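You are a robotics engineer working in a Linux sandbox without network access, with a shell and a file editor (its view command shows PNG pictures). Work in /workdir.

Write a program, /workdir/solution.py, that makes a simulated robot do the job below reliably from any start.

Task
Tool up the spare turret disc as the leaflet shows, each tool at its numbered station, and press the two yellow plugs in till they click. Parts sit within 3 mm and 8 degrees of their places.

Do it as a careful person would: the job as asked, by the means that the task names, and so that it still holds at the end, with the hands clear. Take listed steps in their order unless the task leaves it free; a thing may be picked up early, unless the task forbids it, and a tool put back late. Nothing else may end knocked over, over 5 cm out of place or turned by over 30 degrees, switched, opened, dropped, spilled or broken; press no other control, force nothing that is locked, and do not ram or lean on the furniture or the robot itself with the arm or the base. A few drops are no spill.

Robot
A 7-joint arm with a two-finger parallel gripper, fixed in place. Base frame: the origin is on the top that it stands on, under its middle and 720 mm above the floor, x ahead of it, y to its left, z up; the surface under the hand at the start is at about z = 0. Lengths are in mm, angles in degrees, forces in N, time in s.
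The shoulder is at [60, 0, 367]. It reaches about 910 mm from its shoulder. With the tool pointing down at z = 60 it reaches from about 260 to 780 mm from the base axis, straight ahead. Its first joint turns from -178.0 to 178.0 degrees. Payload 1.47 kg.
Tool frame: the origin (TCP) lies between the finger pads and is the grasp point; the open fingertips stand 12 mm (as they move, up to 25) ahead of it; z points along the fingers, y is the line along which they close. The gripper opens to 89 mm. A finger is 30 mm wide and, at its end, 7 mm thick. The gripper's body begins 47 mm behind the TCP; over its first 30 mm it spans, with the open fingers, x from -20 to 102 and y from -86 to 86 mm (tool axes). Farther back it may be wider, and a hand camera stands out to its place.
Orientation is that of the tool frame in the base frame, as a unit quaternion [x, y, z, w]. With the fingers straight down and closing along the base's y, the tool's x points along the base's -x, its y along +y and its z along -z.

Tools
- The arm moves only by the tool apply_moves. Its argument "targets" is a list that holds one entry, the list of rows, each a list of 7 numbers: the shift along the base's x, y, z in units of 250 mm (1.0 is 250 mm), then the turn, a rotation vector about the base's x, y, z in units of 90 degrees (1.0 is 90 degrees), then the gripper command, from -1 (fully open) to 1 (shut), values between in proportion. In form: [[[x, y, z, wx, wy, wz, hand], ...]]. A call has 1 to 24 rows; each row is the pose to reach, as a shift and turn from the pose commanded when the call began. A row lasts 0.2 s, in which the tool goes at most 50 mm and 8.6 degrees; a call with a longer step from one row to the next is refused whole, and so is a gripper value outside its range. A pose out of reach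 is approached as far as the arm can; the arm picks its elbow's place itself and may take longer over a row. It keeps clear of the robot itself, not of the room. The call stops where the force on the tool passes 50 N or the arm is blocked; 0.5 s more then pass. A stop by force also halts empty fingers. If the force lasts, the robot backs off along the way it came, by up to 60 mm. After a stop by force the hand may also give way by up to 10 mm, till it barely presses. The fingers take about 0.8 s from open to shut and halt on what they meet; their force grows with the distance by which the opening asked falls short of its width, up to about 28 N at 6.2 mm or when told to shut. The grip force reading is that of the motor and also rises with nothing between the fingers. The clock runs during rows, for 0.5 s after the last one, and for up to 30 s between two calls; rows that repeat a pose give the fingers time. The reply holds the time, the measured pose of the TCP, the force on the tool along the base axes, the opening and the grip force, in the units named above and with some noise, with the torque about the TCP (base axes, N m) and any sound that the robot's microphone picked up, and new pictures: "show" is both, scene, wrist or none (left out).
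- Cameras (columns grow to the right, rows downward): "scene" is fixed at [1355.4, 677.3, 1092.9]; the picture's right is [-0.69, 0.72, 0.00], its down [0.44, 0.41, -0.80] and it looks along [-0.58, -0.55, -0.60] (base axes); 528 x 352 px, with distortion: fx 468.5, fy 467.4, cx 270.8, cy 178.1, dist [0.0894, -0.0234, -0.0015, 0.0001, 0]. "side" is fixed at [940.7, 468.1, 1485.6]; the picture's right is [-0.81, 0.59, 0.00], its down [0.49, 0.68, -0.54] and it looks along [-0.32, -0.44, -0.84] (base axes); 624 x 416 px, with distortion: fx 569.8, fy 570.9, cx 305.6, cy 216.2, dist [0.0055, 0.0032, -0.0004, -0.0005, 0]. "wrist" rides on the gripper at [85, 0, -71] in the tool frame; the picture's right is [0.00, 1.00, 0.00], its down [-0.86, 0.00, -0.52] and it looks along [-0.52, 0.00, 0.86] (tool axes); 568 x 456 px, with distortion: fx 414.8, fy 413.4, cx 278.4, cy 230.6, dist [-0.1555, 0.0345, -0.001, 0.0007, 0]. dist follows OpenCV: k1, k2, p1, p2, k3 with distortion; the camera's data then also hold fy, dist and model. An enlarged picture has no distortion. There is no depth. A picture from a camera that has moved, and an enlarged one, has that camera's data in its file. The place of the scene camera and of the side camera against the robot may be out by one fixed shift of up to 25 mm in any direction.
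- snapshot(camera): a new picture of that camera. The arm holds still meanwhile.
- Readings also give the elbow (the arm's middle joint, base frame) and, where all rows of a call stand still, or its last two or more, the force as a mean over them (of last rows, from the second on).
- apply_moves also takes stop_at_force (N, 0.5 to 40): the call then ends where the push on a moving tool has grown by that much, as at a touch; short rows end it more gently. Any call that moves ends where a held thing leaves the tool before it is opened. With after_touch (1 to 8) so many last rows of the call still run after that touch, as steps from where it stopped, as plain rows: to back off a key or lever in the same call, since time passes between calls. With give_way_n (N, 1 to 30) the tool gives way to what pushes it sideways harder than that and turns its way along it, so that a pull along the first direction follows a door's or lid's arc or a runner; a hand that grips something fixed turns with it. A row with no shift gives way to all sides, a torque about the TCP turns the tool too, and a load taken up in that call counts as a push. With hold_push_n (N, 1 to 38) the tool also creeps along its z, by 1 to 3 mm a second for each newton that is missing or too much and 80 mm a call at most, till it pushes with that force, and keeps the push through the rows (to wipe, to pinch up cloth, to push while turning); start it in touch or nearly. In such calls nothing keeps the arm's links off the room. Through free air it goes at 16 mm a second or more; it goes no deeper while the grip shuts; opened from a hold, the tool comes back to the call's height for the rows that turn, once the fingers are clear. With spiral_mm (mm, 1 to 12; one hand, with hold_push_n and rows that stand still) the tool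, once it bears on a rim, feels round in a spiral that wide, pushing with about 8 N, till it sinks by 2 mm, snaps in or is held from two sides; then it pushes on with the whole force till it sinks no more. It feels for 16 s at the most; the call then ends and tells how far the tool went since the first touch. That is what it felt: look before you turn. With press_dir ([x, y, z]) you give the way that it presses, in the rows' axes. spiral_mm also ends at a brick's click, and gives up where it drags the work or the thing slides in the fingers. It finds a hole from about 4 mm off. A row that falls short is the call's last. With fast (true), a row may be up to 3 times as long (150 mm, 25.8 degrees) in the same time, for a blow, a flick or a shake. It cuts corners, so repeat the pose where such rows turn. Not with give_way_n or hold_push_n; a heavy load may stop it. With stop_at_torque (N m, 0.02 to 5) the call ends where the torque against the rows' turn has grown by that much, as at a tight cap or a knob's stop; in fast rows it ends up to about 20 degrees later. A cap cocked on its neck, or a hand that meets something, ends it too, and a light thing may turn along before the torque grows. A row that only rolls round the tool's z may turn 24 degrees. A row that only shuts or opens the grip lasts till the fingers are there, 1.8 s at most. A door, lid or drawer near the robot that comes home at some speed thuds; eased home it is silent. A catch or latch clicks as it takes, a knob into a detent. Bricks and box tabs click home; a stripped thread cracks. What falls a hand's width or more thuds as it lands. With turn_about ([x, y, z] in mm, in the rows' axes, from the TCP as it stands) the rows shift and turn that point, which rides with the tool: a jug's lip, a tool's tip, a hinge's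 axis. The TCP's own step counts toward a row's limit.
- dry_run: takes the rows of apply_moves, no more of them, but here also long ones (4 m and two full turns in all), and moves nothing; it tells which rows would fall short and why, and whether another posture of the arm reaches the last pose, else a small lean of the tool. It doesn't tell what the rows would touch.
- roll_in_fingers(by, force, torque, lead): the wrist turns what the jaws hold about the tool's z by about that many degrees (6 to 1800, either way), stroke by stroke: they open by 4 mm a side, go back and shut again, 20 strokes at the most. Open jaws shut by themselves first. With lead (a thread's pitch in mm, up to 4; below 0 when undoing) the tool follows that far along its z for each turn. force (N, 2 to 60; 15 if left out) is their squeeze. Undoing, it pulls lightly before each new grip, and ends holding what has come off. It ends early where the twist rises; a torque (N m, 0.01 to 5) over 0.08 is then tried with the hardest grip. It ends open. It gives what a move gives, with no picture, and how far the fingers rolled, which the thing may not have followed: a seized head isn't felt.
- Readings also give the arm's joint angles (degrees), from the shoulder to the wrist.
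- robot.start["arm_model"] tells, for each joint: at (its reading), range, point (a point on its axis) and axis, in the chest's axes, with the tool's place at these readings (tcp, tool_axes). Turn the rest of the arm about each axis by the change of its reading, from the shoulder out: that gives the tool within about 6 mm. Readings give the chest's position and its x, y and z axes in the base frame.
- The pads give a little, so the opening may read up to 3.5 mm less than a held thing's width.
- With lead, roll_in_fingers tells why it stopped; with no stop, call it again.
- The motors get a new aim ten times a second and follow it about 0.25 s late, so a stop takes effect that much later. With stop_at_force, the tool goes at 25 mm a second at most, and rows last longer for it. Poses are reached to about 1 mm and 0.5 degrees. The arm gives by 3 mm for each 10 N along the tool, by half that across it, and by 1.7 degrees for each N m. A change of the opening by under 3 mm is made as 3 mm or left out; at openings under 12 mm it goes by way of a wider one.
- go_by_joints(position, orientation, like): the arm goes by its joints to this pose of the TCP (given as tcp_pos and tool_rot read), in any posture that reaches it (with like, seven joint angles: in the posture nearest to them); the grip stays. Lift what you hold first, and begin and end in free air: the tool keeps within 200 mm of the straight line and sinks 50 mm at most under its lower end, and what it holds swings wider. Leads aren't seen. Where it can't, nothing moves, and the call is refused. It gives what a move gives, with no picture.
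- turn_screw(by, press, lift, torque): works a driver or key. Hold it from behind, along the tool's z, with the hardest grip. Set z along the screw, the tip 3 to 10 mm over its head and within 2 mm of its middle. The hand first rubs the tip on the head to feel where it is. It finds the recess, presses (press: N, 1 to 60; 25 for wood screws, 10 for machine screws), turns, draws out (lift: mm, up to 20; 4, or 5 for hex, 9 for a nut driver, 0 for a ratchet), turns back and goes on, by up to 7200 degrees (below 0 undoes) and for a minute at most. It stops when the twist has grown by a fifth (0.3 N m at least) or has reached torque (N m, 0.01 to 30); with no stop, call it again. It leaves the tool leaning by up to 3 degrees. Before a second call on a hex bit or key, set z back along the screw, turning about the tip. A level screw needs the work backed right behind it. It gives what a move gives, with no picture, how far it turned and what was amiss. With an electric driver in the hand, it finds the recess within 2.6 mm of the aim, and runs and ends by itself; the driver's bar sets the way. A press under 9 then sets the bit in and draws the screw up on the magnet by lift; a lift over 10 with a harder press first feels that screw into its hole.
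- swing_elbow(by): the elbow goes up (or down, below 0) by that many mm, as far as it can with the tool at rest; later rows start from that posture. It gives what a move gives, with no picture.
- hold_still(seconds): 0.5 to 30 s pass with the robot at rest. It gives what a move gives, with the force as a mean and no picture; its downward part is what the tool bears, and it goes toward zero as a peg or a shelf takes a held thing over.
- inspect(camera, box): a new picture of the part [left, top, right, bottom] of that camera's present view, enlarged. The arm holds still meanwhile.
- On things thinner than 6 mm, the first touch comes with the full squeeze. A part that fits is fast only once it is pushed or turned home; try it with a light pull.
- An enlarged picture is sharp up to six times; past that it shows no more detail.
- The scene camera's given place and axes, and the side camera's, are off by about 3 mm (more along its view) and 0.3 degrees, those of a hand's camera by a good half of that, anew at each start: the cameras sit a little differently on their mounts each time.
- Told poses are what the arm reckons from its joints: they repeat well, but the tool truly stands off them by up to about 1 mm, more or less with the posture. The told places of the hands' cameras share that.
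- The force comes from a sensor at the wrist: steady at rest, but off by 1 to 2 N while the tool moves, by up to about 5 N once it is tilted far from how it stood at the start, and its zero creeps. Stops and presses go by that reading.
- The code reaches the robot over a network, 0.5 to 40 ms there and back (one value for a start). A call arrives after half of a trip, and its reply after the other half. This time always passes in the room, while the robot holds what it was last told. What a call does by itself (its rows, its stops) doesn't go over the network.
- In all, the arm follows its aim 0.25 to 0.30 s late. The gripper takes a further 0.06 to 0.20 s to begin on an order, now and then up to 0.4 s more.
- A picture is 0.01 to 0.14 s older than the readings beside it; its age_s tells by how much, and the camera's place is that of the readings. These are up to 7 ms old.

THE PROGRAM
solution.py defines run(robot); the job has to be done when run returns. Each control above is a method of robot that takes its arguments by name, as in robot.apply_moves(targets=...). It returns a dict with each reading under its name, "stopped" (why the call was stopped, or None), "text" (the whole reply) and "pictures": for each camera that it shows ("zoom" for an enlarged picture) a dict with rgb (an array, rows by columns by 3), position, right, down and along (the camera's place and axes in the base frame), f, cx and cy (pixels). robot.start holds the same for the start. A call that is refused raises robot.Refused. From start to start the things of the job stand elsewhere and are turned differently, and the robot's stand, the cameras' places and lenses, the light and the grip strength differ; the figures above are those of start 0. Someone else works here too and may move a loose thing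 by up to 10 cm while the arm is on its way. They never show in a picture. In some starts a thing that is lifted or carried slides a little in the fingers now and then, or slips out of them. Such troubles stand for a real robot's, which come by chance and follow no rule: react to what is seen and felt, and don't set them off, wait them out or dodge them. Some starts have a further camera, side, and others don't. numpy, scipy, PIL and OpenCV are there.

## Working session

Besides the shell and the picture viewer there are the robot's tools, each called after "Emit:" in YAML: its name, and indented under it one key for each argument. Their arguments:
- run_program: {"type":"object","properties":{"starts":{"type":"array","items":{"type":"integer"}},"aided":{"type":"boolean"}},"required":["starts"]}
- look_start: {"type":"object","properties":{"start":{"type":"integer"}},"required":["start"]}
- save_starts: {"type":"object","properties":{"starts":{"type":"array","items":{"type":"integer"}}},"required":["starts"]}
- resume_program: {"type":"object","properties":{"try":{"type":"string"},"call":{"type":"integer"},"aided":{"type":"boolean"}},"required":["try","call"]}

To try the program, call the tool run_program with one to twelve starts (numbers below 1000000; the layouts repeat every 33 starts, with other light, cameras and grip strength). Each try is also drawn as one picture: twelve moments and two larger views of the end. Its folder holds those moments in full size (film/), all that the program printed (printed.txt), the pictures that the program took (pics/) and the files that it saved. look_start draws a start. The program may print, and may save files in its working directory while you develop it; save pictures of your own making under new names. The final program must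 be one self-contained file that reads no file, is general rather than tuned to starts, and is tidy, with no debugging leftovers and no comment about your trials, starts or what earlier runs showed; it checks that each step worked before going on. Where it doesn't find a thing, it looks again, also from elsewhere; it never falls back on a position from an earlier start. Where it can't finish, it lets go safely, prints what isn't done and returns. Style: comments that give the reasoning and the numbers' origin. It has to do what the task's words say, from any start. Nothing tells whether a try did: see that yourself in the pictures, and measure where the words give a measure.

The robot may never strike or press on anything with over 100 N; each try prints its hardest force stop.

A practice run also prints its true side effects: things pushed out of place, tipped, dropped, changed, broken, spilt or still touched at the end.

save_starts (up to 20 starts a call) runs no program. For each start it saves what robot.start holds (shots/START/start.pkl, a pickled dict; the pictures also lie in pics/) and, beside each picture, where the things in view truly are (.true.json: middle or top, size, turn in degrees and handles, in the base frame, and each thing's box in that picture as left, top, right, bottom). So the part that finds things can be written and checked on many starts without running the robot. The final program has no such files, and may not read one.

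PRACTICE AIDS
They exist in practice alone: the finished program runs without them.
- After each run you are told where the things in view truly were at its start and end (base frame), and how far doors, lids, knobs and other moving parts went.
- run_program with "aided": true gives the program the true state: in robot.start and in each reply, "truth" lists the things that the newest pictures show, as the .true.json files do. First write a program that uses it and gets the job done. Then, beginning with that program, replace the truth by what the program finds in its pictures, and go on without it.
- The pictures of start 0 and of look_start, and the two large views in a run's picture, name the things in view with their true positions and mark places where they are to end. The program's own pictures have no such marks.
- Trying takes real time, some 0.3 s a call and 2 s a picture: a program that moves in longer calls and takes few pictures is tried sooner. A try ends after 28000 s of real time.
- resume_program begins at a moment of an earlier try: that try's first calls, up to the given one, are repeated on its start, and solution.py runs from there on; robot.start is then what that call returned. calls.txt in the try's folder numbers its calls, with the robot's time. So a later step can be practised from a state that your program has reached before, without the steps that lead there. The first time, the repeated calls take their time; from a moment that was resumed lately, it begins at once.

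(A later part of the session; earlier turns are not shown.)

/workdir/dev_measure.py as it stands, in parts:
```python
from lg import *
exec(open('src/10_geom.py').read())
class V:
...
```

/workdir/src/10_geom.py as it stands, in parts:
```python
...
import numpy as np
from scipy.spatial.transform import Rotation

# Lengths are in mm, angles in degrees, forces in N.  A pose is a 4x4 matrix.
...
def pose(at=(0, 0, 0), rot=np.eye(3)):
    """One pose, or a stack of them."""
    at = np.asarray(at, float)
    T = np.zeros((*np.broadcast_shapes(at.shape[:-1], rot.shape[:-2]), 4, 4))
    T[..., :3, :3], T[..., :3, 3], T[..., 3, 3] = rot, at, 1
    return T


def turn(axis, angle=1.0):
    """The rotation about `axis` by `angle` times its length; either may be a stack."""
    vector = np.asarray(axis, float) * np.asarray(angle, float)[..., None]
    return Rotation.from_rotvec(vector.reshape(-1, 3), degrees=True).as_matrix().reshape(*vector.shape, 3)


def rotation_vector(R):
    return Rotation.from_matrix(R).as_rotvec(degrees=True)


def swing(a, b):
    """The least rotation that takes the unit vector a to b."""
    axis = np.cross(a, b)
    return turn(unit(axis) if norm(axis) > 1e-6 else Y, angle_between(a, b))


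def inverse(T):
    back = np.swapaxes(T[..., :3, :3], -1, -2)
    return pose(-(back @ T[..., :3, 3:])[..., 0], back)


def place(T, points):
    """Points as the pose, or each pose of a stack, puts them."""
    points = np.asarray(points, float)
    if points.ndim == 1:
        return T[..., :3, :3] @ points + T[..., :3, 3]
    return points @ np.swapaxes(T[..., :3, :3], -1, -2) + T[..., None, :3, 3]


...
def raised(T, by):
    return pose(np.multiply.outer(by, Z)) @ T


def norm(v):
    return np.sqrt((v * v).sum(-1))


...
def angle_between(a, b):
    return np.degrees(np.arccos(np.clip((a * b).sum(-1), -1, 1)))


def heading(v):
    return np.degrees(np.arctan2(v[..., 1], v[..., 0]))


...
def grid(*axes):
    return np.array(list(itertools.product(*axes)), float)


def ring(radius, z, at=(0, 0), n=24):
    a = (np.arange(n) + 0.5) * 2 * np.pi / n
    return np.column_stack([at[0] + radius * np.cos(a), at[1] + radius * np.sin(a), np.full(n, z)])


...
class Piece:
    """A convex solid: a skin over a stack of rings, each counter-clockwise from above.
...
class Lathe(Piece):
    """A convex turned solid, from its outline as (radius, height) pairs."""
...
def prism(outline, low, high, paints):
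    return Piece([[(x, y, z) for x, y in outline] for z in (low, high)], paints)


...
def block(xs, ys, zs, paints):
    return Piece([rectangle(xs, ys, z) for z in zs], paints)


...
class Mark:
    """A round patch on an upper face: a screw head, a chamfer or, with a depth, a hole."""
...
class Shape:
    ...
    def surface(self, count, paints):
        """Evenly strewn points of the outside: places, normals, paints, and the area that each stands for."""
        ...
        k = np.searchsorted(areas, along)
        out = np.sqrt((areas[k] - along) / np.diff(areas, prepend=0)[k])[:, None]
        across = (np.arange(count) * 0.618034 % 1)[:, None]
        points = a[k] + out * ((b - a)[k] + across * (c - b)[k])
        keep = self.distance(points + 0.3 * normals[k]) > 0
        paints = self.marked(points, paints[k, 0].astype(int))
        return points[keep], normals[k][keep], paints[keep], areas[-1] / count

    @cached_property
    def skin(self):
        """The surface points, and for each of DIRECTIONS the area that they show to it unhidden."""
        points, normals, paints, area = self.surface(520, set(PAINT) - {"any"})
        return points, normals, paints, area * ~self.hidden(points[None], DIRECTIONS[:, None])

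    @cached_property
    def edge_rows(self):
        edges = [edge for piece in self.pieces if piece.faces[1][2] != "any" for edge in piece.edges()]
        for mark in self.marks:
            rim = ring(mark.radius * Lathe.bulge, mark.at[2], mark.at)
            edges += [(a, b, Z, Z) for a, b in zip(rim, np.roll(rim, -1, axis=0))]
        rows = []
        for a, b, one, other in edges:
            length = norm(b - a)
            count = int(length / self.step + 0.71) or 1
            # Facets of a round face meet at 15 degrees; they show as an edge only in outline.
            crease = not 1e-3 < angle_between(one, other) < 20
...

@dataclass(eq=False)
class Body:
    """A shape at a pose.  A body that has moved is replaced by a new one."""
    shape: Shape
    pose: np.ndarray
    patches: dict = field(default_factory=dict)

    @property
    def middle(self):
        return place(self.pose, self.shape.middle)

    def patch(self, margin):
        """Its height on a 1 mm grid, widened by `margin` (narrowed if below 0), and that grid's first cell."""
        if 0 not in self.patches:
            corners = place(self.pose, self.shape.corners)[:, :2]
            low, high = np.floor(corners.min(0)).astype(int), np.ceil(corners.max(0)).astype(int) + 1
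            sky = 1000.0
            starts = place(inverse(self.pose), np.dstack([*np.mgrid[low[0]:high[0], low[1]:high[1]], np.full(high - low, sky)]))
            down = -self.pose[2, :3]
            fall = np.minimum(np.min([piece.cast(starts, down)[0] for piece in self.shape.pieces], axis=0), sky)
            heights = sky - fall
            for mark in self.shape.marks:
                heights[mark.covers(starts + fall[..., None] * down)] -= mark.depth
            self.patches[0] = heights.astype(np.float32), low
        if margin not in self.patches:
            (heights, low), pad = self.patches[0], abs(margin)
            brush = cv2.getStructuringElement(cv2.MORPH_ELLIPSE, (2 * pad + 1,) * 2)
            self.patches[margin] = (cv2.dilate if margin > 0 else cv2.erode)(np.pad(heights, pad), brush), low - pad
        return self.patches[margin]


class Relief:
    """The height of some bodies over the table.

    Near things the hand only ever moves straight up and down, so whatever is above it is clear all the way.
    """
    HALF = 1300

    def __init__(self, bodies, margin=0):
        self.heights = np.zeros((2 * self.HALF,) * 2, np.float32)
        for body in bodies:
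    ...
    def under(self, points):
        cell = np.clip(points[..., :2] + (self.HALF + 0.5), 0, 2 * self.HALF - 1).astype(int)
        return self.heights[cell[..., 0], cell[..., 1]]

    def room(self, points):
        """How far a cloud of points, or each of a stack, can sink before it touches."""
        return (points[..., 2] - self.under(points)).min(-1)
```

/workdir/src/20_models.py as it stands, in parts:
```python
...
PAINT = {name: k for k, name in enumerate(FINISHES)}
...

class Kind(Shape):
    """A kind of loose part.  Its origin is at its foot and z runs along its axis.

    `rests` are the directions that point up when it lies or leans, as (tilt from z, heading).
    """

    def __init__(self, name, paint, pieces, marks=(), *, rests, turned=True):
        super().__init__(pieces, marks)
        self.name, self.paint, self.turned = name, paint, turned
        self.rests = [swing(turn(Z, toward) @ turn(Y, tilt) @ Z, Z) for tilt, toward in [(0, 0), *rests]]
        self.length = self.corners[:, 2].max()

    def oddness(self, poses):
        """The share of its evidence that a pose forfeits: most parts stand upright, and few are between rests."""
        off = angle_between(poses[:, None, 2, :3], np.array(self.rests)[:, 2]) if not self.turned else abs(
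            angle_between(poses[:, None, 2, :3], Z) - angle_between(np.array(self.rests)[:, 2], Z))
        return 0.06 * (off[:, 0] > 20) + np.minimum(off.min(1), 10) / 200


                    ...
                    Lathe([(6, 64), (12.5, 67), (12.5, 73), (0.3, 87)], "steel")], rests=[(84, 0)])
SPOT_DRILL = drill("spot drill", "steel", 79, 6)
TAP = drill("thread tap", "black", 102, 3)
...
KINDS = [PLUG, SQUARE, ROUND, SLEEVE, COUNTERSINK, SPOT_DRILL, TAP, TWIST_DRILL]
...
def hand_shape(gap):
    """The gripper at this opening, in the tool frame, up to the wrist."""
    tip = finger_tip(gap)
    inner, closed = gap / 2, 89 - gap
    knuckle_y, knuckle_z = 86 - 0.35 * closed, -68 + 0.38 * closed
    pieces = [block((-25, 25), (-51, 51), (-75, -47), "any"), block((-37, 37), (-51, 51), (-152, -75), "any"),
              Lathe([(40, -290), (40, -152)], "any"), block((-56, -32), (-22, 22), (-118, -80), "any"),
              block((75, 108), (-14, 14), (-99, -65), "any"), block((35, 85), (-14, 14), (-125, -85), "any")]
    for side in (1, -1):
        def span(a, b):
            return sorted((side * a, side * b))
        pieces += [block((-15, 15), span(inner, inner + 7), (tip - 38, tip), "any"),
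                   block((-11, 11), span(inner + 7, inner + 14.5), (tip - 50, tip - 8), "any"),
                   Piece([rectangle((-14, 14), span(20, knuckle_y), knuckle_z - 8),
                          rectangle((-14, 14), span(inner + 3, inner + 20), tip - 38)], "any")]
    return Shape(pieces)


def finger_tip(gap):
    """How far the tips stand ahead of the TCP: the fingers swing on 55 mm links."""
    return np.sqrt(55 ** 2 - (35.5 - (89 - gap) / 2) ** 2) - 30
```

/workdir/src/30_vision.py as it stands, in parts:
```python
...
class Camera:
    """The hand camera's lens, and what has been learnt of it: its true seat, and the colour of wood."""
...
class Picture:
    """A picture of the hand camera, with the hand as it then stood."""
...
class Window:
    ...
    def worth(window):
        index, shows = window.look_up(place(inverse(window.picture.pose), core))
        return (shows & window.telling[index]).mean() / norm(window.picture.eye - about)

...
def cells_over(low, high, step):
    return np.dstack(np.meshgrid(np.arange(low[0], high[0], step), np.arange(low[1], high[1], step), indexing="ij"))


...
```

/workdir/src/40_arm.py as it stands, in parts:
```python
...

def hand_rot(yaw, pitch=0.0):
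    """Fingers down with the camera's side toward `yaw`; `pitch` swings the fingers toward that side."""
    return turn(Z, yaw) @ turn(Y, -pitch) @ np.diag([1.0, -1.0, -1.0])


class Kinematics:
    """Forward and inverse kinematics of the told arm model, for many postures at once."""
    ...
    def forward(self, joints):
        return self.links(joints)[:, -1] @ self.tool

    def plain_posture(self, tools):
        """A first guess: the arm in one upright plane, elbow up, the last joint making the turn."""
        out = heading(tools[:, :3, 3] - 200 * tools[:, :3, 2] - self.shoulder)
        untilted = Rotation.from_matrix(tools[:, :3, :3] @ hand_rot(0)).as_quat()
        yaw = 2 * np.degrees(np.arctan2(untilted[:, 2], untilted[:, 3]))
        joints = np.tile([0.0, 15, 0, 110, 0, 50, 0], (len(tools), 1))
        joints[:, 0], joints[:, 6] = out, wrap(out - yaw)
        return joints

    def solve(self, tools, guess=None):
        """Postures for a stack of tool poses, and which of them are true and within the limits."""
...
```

```bash
cd /workdir && python3 - <<'EOF'
import re
p='src/10_geom.py'; s=open(p).read()
s=s.replace("from scipy.spatial.transform import Rotation\n","from scipy.spatial.transform import Rotation, Slerp\n")
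s=s.replace('''    @cached_property
    def edge_rows(self):''','''    @cached_property
    def shell(self):
        """Points along the edges and over the faces, about 4 mm apart, for telling what it would touch."""
        edges = [np.linspace(a, b, int(norm(b - a) / 4) + 2) for piece in self.pieces for a, b, *_ in piece.edges()]
        points = np.vstack([self.corners, *edges, self.surface(700, PAINT)[0]])
        points = points[np.unique(points // 3, axis=0, return_index=True)[1]]
        return points[self.distance(points) > -0.5]

    @cached_property
    def edge_rows(self):''')
open(p,'w').write(s)

p='src/20_models.py'; s=open(p).read()
a=s.index('class Kind(Shape):'); 
s=s[:a]+'''@dataclass(eq=False)
class Hold:
    """Two opposite sides that the pads can take, with points half-way between the places that they touch."""
    axis: np.ndarray
    width: float
    points: np.ndarray


def round_hold(radius, low, high):
    return Hold(Y, 2 * radius, grid([0], [0], np.arange(low + 0.5, high)))


def end_hold(length, radius):
    return Hold(Z, length, ring(radius, length / 2))


class Kind(Shape):
    """A kind of loose part.  Its origin is at its foot and z runs along its axis.

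    `rests` are the directions that point up when it lies or leans, as (tilt from z, heading).
    """

    def __init__(self, name, paint, pieces, marks=(), *, holds, rests, turned=True):
        super().__init__(pieces, marks)
        self.name, self.paint, self.holds, self.turned = name, paint, holds, turned
        self.rests = [swing(turn(Z, toward) @ turn(Y, tilt) @ Z, Z) for tilt, toward in [(0, 0), *rests]]
        self.length = self.corners[:, 2].max()

    def oddness(self, poses):
        """The share of its evidence that a pose forfeits: most parts stand upright, and few are between rests."""
        off = angle_between(poses[:, None, 2, :3], np.array(self.rests)[:, 2]) if not self.turned else abs(
            angle_between(poses[:, None, 2, :3], Z) - angle_between(np.array(self.rests)[:, 2], Z))
        return 0.06 * (off[:, 0] > 20) + np.minimum(off.min(1), 10) / 200


def drill(name, paint, length, point):
    return Kind(name, paint, [Lathe([(5, 0), (6, 1), (6, length - point), (1, length)], paint)],
                holds=[round_hold(6, 1, length - point)], rests=[(90, 0)])


SHANK = Lathe([(6.5, 0), (8, 1.5), (8, 30)], "steel")
PLUG = Kind("plug", "yellow",
            [Lathe([(7, 0), (8, 1), (8, 14)], "yellow"), Lathe([(16, 14), (16, 18)], "yellow"),
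             Lathe([(9, 18), (9, 33), (8, 34)], "yellow")],
            holds=[round_hold(9, 18, 33), round_hold(16, 14, 18), round_hold(8, 1, 14)],
            rests=[(60, 0), (115, 0), (180, 0)])
SQUARE = Kind("square holder", "black",
              [SHANK, block((-20, 22), (-18, 18), (30, 64), "black"), Lathe([(3, 22), (3, 30)], "steel", (17, 0)),
               block((22, 44.5), (-5.8, 5.8), (50, 62), "steel"),
               prism([(35, 0), (42.5, -4.5), (50, 0), (42.5, 4.5)], 62, 65, "brass")],
              [Mark((x, 0, 64), 4.2, "steel") for x in (-9.5, 9.5)],
              holds=[Hold(Y, 36, grid(range(-19, 22, 4), [0], range(31, 64, 4))),
                     Hold(X, 42, grid([1], range(-16, 17, 4), range(31, 64, 4)))],
              rests=[(90, 0), (90, 90), (90, -90), (54, 180), (180, 0)], turned=False)
ROUND = Kind("round holder", "black",
             [SHANK, Lathe([(20, 30), (20, 62.5), (18.5, 64)], ["black", "black", "steel", "black"])],
             [Mark((0, 0, 64), 11.8, "steel"), Mark((0, 0, 64), 10.3, "black", 28)],
             holds=[round_hold(20, 30, 62), round_hold(8, 2, 30)], rests=[(40, 0), (90, 0), (180, 0)])
SLEEVE = Kind("sleeve", "brass",
              [Lathe([(9, 0), (10, 1), (10, 26)], "brass"), Lathe([(14, 26), (14, 37), (13, 38)], "brass")],
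              [Mark((0, 0, 38), 6.6, "hole", 40)],
              holds=[round_hold(14, 26, 37), round_hold(10, 1, 26), end_hold(38, 8)], rests=[(81, 0), (180, 0)])
COUNTERSINK = Kind("countersink", "steel",
                   [Lathe([(5, 0), (6, 1), (6, 64)], "steel"),
                    Lathe([(6, 64), (12.5, 67), (12.5, 73), (0.3, 87)], "steel")],
                   holds=[round_hold(12.5, 67, 73), round_hold(6, 1, 64)], rests=[(84, 0)])
'''+s[s.index('SPOT_DRILL = drill'):]
s=s.replace('''    """The gripper at this opening, in the tool frame, up to the wrist."""''','''    """The gripper at this opening, in the tool frame, up to the wrist; all but the fingers 3 mm too large."""''')
s=s.replace('''    pieces = [block((-25, 25), (-51, 51), (-75, -47), "any"), block((-37, 37), (-51, 51), (-152, -75), "any"),
              Lathe([(40, -290), (40, -152)], "any"), block((-56, -32), (-22, 22), (-118, -80), "any"),
              block((75, 108), (-14, 14), (-99, -65), "any"), block((35, 85), (-14, 14), (-125, -85), "any")]''',
'''    pieces = [block((-28, 28), (-54, 54), (-75, -44), "any"), block((-40, 40), (-54, 54), (-155, -72), "any"),
              Piece([ring(47, z, n=8) for z in (-290, -155)], "any"), block((-59, -32), (-25, 25), (-121, -77), "any"),
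              block((72, 111), (-16, 16), (-102, -62), "any"), block((35, 88), (-16, 16), (-128, -82), "any")]''')
open(p,'w').write(s)

p='src/40_arm.py'; s=open(p).read()
s=s.replace('''    def plain_posture(self, tools):''','''    def forearm(self, joints):
        """Points along the middle of the arm, from the elbow over the wrist to the flange."""
        links = self.links(joints)
        elbow, wrist, flange = (place(links[:, k], self.points[k]) for k in (3, 5, 6))
        return np.concatenate([np.linspace(elbow, wrist, 8, axis=1), np.linspace(wrist, flange, 3, axis=1)], axis=1)

    def plain_posture(self, tools):''')
s+='''

class Trouble(Exception):
    """A step did not work out; the job goes on from what is then seen."""


class Arm:
    """The robot's controls in terms of poses, with its newest readings."""

    def __init__(self, robot):
        self.robot, self.kinematics = robot, Kinematics(robot.start)
        self.camera = Camera(robot.start["pictures"]["wrist"])
        self.opening = OPEN  # the gap last asked for
        self.held = None  # the part between the fingers, as a body in the tool frame
        self.clicks = 0
        self._note(robot.start)

    def _note(self, reply):
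        self.tool = pose(reply["tcp_pos"], Rotation.from_quat(reply["tool_rot"]).as_matrix())
        self.joints, self.gap = np.array(reply["joint angles"]), reply["finger_gap"]
        self.stopped = reply["stopped"]
        self.clicks += "click" in reply["text"]

    def _rows(self, shifts, turns, **options):
        rows = np.column_stack([shifts / 250, turns / 90, np.full(len(shifts), 1 - 2 * self.opening / OPEN)])
        self._note(self.robot.apply_moves(targets=[rows.tolist()], **options))

    def follow(self, poses, **options):
        """Goes through these poses on straight lines, in rows a little under the longest that are allowed."""
        way = np.concatenate([self.tool[None], poses.reshape(-1, 4, 4)])
        rots = Rotation.from_matrix(way[:, :3, :3])
        turns = np.degrees((rots[1:] * rots[:-1].inv()).magnitude())
        steps = np.maximum(norm(np.diff(way[:, :3, 3], axis=0)) / 44, turns / 7.2)
        gone = np.concatenate([[0], np.cumsum(steps + 1e-6)])
        stops = np.linspace(0, gone[-1], int(gone[-1]) + 2)[1:]
        rows = pose(np.column_stack([np.interp(stops, gone, c) for c in way[:, :3, 3].T]), Slerp(gone, rots)(stops).as_matrix())
        for some in np.array_split(rows, len(rows) // 20 + 1):
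            self._rows((some - self.tool)[:, :3, 3], rotation_vector(some[:, :3, :3] @ self.tool[:3, :3].T), **options)
            if self.stopped:
                break

    def sink(self, by, force):
        """Goes straight down, slowly, but no farther than till it pushes with that force."""
        self.follow(raised(self.tool, -by), stop_at_force=force)

    def rise(self, by):
        self.follow(raised(self.tool, by))

    def stay(self, rows=1, **options):
        self._rows(np.zeros((rows, 3)), np.zeros((rows, 3)), **options)

    def set_gap(self, gap):
        self.opening = gap
        self.stay()

    def look(self):
        return Picture(self.camera, self.robot.snapshot(camera="wrist")["pictures"]["wrist"], self.gap)

    def is_at(self, tool):
        return norm((tool - self.tool)[:3, 3]) < 5 and norm(rotation_vector(tool[:3, :3] @ self.tool[:3, :3].T)) < 3

    def travel(self, tool, joints, space):
        """Goes to a pose the way that the joints would, lifted as far as it takes to pass over everything.

        The arm cuts corners, so rising, crossing and sinking are calls of their own.
        """
        postures = np.linspace(self.joints, joints, 48)
        way = self.kinematics.forward(postures)
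        way[0], way[-1] = self.tool, tool
        cloud = np.vstack([hand_shape(round(gap)).shell for gap in (self.gap, max(self.opening, self.gap))]
                          + ([place(self.held.pose, self.held.shape.shell)] if self.held else []))
        need = np.maximum(space.lift_to_cross(way, postures, cloud), 0)
        need = np.convolve(np.pad(need, 2, "edge"), np.ones(5), "valid") * 0 + cv2.dilate(need, np.ones(5)).ravel()
        way = raised(way, np.minimum(np.maximum.accumulate(need), np.maximum.accumulate(need[::-1])[::-1]))
        if way[0, 2, 3] > self.tool[2, 3] + 3:
            self.follow(way[0])
        self.follow(way[1:])
        if not self.is_at(way[-1]):
            raise Trouble(f"the arm did not get there ({self.stopped})")
        if way[-1, 2, 3] > tool[2, 3] + 3:
            self.follow(tool)
'''
s=s.replace("need = np.convolve(np.pad(need, 2, \"edge\"), np.ones(5), \"valid\") * 0 + cv2.dilate(need, np.ones(5)).ravel()","need = cv2.dilate(need, np.ones((5, 1))).ravel()")
s=s.replace('''def hand_rot(''','''OPEN = 89.0


def hand_rot(''',1)
open(p,'w').write(s)
EOF
cat > src/50_plan.py <<'EOF'


# ------------------------------------------------------------------ planning

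# Choices are ranked by a cost: 1 is about what leaning the hand by 60 degrees is worth.

class Space:
    """The free room over the bench, with these bodies on it."""

    def __init__(self, kinematics, bodies):
        self.kinematics = kinematics
        self.relief = lru_cache(lambda margin: Relief(bodies, margin))

    def lift_for_arm(self, joints):
        """How much too low the forearm is, taken as 110 mm thick."""
        return 55 - self.relief(55).room(self.kinematics.forearm(joints))

    def lift_to_cross(self, tools, joints, cloud):
        """How much too low these poses are for moving sideways.

        A part on the table that was overlooked would stand 87 mm high at the most.
        """
        points = place(tools, cloud)
        return np.max([25 - self.relief(14).room(points), 95 - points[..., 2].min(1), self.lift_for_arm(joints) + 20], axis=0)

    def postures(self, tools, guess=None):
        """The postures for these poses and their costs, which rise toward the limits and are infinite beyond."""
        joints, reached = self.kinematics.solve(tools, guess)
        spare = np.minimum(joints - self.kinematics.low, self.kinematics.high - joints)
        cost = 0.4 * np.exp(-spare / 15).sum(1) + 0.3 * ((joints[:, [2, 4, 6]] / [60, 90, 160]) ** 2).sum(1)
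        return joints, np.where(reached & (self.lift_for_arm(joints) < 0), cost, np.inf)

    def viewpoints(self, about, joints, random):
        """Two poses and postures from which the camera has a close and open view of a place, from two sides."""
        yaw, pitch, distance = grid(np.arange(0, 360, 20) + 20 * random.random(), range(-15, 61, 15), (235, 290, 370)).T
        cameras = hand_rot(yaw, pitch) @ CAMERA_MOUNT[:3, :3]
        backs = -cameras[:, :, 2]
        tools = pose(about + backs * distance[:, None], cameras) @ inverse(CAMERA_MOUNT)
        postures, cost = self.postures(tools)
        cost[self.lift_to_cross(tools, postures, hand_shape(OPEN).shell[::3]) > 0] = np.inf
        sights = about + ring(15, 0, n=6)[:, None] + backs[:, None, None] * np.arange(50, 235, 12)[:, None]
        cost += 4 * (self.relief(3).room(sights) < 0).mean(1) + distance / 70 + abs(angle_between(backs, Z) - 32) / 25
        for _ in range(2):
            k = np.argmin(cost + abs(postures - joints).max(1) / 100)
            if np.isfinite(cost[k]):
                joints = postures[k]
                yield tools[k], joints
                cost += np.maximum(42 - angle_between(backs, backs[k]), 0) / 8

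    def free_spots(self, table, near):
        """A few places on the table, well apart, with room all round and in easy reach."""
        spots = cells_over((-700, -700), (700, 700), 20).reshape(-1, 2)
        spots = np.column_stack([spots, np.zeros(len(spots))])
        spots = spots[table.shape.distance(place(inverse(table.pose), spots + ring(90, -1, n=8)[:, None])).max(0) < 0]
        crowding = sum((self.relief(14).under(spots[:, None] + ring(r, 0)) > 1).mean(1) * weight
                       for r, weight in ((15, 1000), (40, 1000), (65, 10), (90, 3), (130, 1)))
        cost = crowding + abs(norm((spots - self.kinematics.shoulder)[:, :2]) - 450) / 150 + norm(spots - near) / 500
        for _ in range(3):
            spot = spots[cost.argmin()]
            yield spot
            cost[norm(spots - spot) < 120] += 100


@lru_cache(None)
def grasps_on(kind, hold):
    """Poses of the tool in the part's frame that take it by this hold, and the cost of each.

    A good grasp has its contact spread wide, near the pads' middle and near the part's centre of weight.
    """
    frame = pose(hold.points.mean(0), swing(Y, hold.axis))
    contacts, outside = place(inverse(frame), hold.points), place(inverse(frame), kind.shell)
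    proud = outside[abs(outside[:, 1]) > hold.width / 2 + 0.6] * [1, 0, 1]
    proud = proud[np.unique(proud // 2, axis=0, return_index=True)[1]]
    weight = place(inverse(frame), kind.skin[0].mean(0)) * [1, 0, 1]
    across, _, along = abs(contacts).max(0)
    tips = grid(*(np.arange(-n, n + 1) * step for n, step in ((7, 2 + across / 10), (0, 0), (11, 1.5 + along / 11))))
    poses, costs = [], []
    for yaw, pitch in grid([0] if kind.turned and hold.axis is Y else [0, 180], np.arange(-180, 180, 7.5)):
        R = hand_rot(yaw, pitch)
        on_pad, beside = ((points - tips[:, None]) @ R for points in (contacts, proud))
        # The pads are 30 by 38 mm; their outer 1.5 mm are not counted on.
        touching = (abs(on_pad[..., 0]) < 13.5) & (abs(on_pad[..., 2] + 19) < 17.5)
        good = (touching.sum(1) >= 4) & ~((abs(beside[..., 0]) < 16.5) & (beside[..., 2] < 1.5)).any(1)
        share = touching[good] / touching[good].sum(1, keepdims=True)
        centre = share @ contacts
        spread = 1.5 + (share * norm(contacts - centre[:, None])).sum(1)
        x, _, z = ((centre - tips[good]) @ R).T
        costs.append((4 + 0.08 * norm(centre - weight)) / spread + (x / 20) ** 2 + ((z + 15) / 22) ** 2)
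        poses.append(frame @ pose(tips[good] - finger_tip(hold.width) * R[:, 2], R))
    return np.concatenate(poses), np.concatenate(costs)


@dataclass
class Reach:
    """The hand at a part: its pose and posture, its opening when off the part, and how far it stops short."""
    part: Body
    tool: np.ndarray
    joints: np.ndarray
    gap: float
    short: float


class Site:
    """A part where it is or is to be, and how well the hand can get at it there with each grasp.

    With `may_drop` the hand may let go that much above: the part is in its hole by then and slides home.
    """
    # Play between finger and part, room kept round other things, and the cost of making do with so little.
    FITS = [(9, 7, 0.0), (5, 3, 0.4), (2.5, 1, 1.5)]
    STEEPEST = 68

    def __init__(self, space, part, may_drop=0):
        self.space, self.part, self.may_drop = space, part, may_drop
        self.itself = Relief([part], 1)
        self.known = {}

    def frames(self, hold):
        """The part's pose, and those that a turned part can as well be thought to have."""
        rolls = np.zeros(1)
        if self.part.shape.turned and hold.axis is Y:
            up = self.part.pose[2, :3]
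            rolls = np.arange(0, 360, 15) if abs(up[2]) > 0.97 else heading(up) + np.array([0, 180])
        return self.part.pose @ pose(rot=turn(Z, rolls))

    def lean_cost(self, tools):
        """The hand comes straight down, so the fingers have to close along a level line."""
        lean = angle_between(tools[..., :3, 2], -Z)
        return np.where((lean < self.STEEPEST) & (abs(tools[..., 2, 1]) < 0.25), (lean / 60) ** 2, np.inf)

    def least_costs(self, hold):
        """What each grasp costs here at the very least."""
        tools = self.frames(hold)[::6, None] @ grasps_on(self.part.shape, hold)[0]
        tips = place(tools, grid((-15, 15), [0], [finger_tip(hold.width)]))
        return np.where(tips[..., 2].min(-1) > 1, self.lean_cost(tools), np.inf).min(0)

    def shortfall(self, tools, hold, play, margin):
        """How much higher each pose would have to be for the hand to be 1.5 mm clear of other things."""
        gap = hold.width + 2 * play
        hand = hand_shape(round(gap))
        short = np.zeros(len(tools))
        for cloud in (hand.corners, hand.shell):
            left = np.flatnonzero(short <= self.may_drop)
            for some in np.array_split(left, len(left) // 300 + 1):
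                points = place(tools[some], cloud)
                # The tips swing forward as they close.
                ahead = max(finger_tip(hold.width) - finger_tip(gap), 0) * tools[some, None, :3, 2]
                short[some] = np.maximum(1.5 - self.space.relief(margin).room(points + ahead), 0)
                short[some[self.itself.room(points) < 0]] = np.inf
        return short

    def rate(self, hold, numbers):
        """The cost here of each of these grasps, and the reach that goes with it."""
        new = [k for k in numbers if (hold, k) not in self.known]
        if new:
            frames = self.frames(hold)
            tools = (frames @ grasps_on(self.part.shape, hold)[0][new, None]).reshape(-1, 4, 4)
            lean = self.lean_cost(tools)
            fit, short, gap = np.full((3, len(tools)), np.inf)
            for play, margin, cost in self.FITS:
                left = np.flatnonzero(np.isfinite(lean) & (fit > cost))
                above = self.shortfall(tools[left], hold, play, margin)
                costs = np.where(above <= self.may_drop, cost + 0.1 * above, np.inf)
                better = costs < fit[left]
                fit[left[better]], short[left[better]], gap[left[better]] = costs[better], above[better], hold.width + 2 * play
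            left, joints = np.flatnonzero(np.isfinite(fit)), np.zeros((len(tools), 7))
            if len(left):
                joints[left], cost = self.space.postures(raised(tools[left], short[left]))
                fit[left] += lean[left] + np.maximum(cost, self.space.postures(raised(tools[left], 80), joints[left])[1])
            for k, j in zip(new, fit.reshape(len(new), -1).argmin(1) + len(frames) * np.arange(len(new))):
                part = Body(self.part.shape, frames[j % len(frames)])
                self.known[hold, k] = fit[j], Reach(part, tools[j], joints[j], gap[j], short[j])
        return [self.known[hold, k] for k in numbers]


@dataclass
class Transfer:
    cost: float
    hold: Hold = None
    start: Reach = None
    end: Reach = None


def best_transfer(start, end, whim, most=9.0):
    """The cheapest way to take a part from one site to another in one grasp.

    Grasps are tried in the order of their least costs, till no better one can come.  `whim` adds
    to the costs, so that a second attempt need not repeat the first.
    """
    best = Transfer(most)
    for hold in start.part.shape.holds:
        own = grasps_on(start.part.shape, hold)[1]
        own = own + whim(len(own))
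        least = own + start.least_costs(hold) + end.least_costs(hold) + 0.3
        order = np.argsort(least)[:np.isfinite(least).sum()]
        while len(order) and least[order[0]] < best.cost:
            size = 24 if best.hold else 60
            numbers, order = order[:size], order[size:]
            starts = {k: rated for k, rated in zip(numbers, start.rate(hold, numbers)) if own[k] + rated[0] < best.cost}
            for (k, (there, taking)), (cost, leaving) in zip(starts.items(), end.rate(hold, list(starts))):
                if own[k] + there + cost < best.cost:
                    best = Transfer(own[k] + there + cost, hold, taking, leaving)
            if best.hold and len(order) and least[order[0]] > best.cost - 1.0:
                break
    return best if best.hold else Transfer(np.inf)
EOF
python3 - <<'EOF'
import sys; sys.path.insert(0,'/workdir')
from devlib import *
for k in KINDS:
    for h in k.holds:
        t=time.time(); P,c=grasps_on(k,h); print(k.name,h.width,len(c),round(c.min(),2),round(time.time()-t,2),len(k.shell))
print(len(hand_shape(50).shell),len(hand_shape(50).corners))
EOF
```

```text
plug 18 682 1.36 0.14 406
plug 32 5454 1.63 0.01 406
plug 16 481 1.41 0.02 406
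square holder 36 21768 0.33 0.41 794
square holder 42 5378 0.45 0.06 794
round holder 40 8064 0.47 0.08 776
round holder 16 2014 0.79 0.04 776
sleeve 28 6382 1.13 0.07 445
sleeve 20 1997 0.73 0.02 445
sleeve 38 16728 0.42 0.03 445
countersink 25.0 5734 1.93 0.1 451
countersink 12 5070 0.41 0.03 451
spot drill 12 9354 0.36 0.09 330
thread tap 12 9760 0.37 0.1 420
twist drill 12 9968 0.37 0.11 485
1936 104
```

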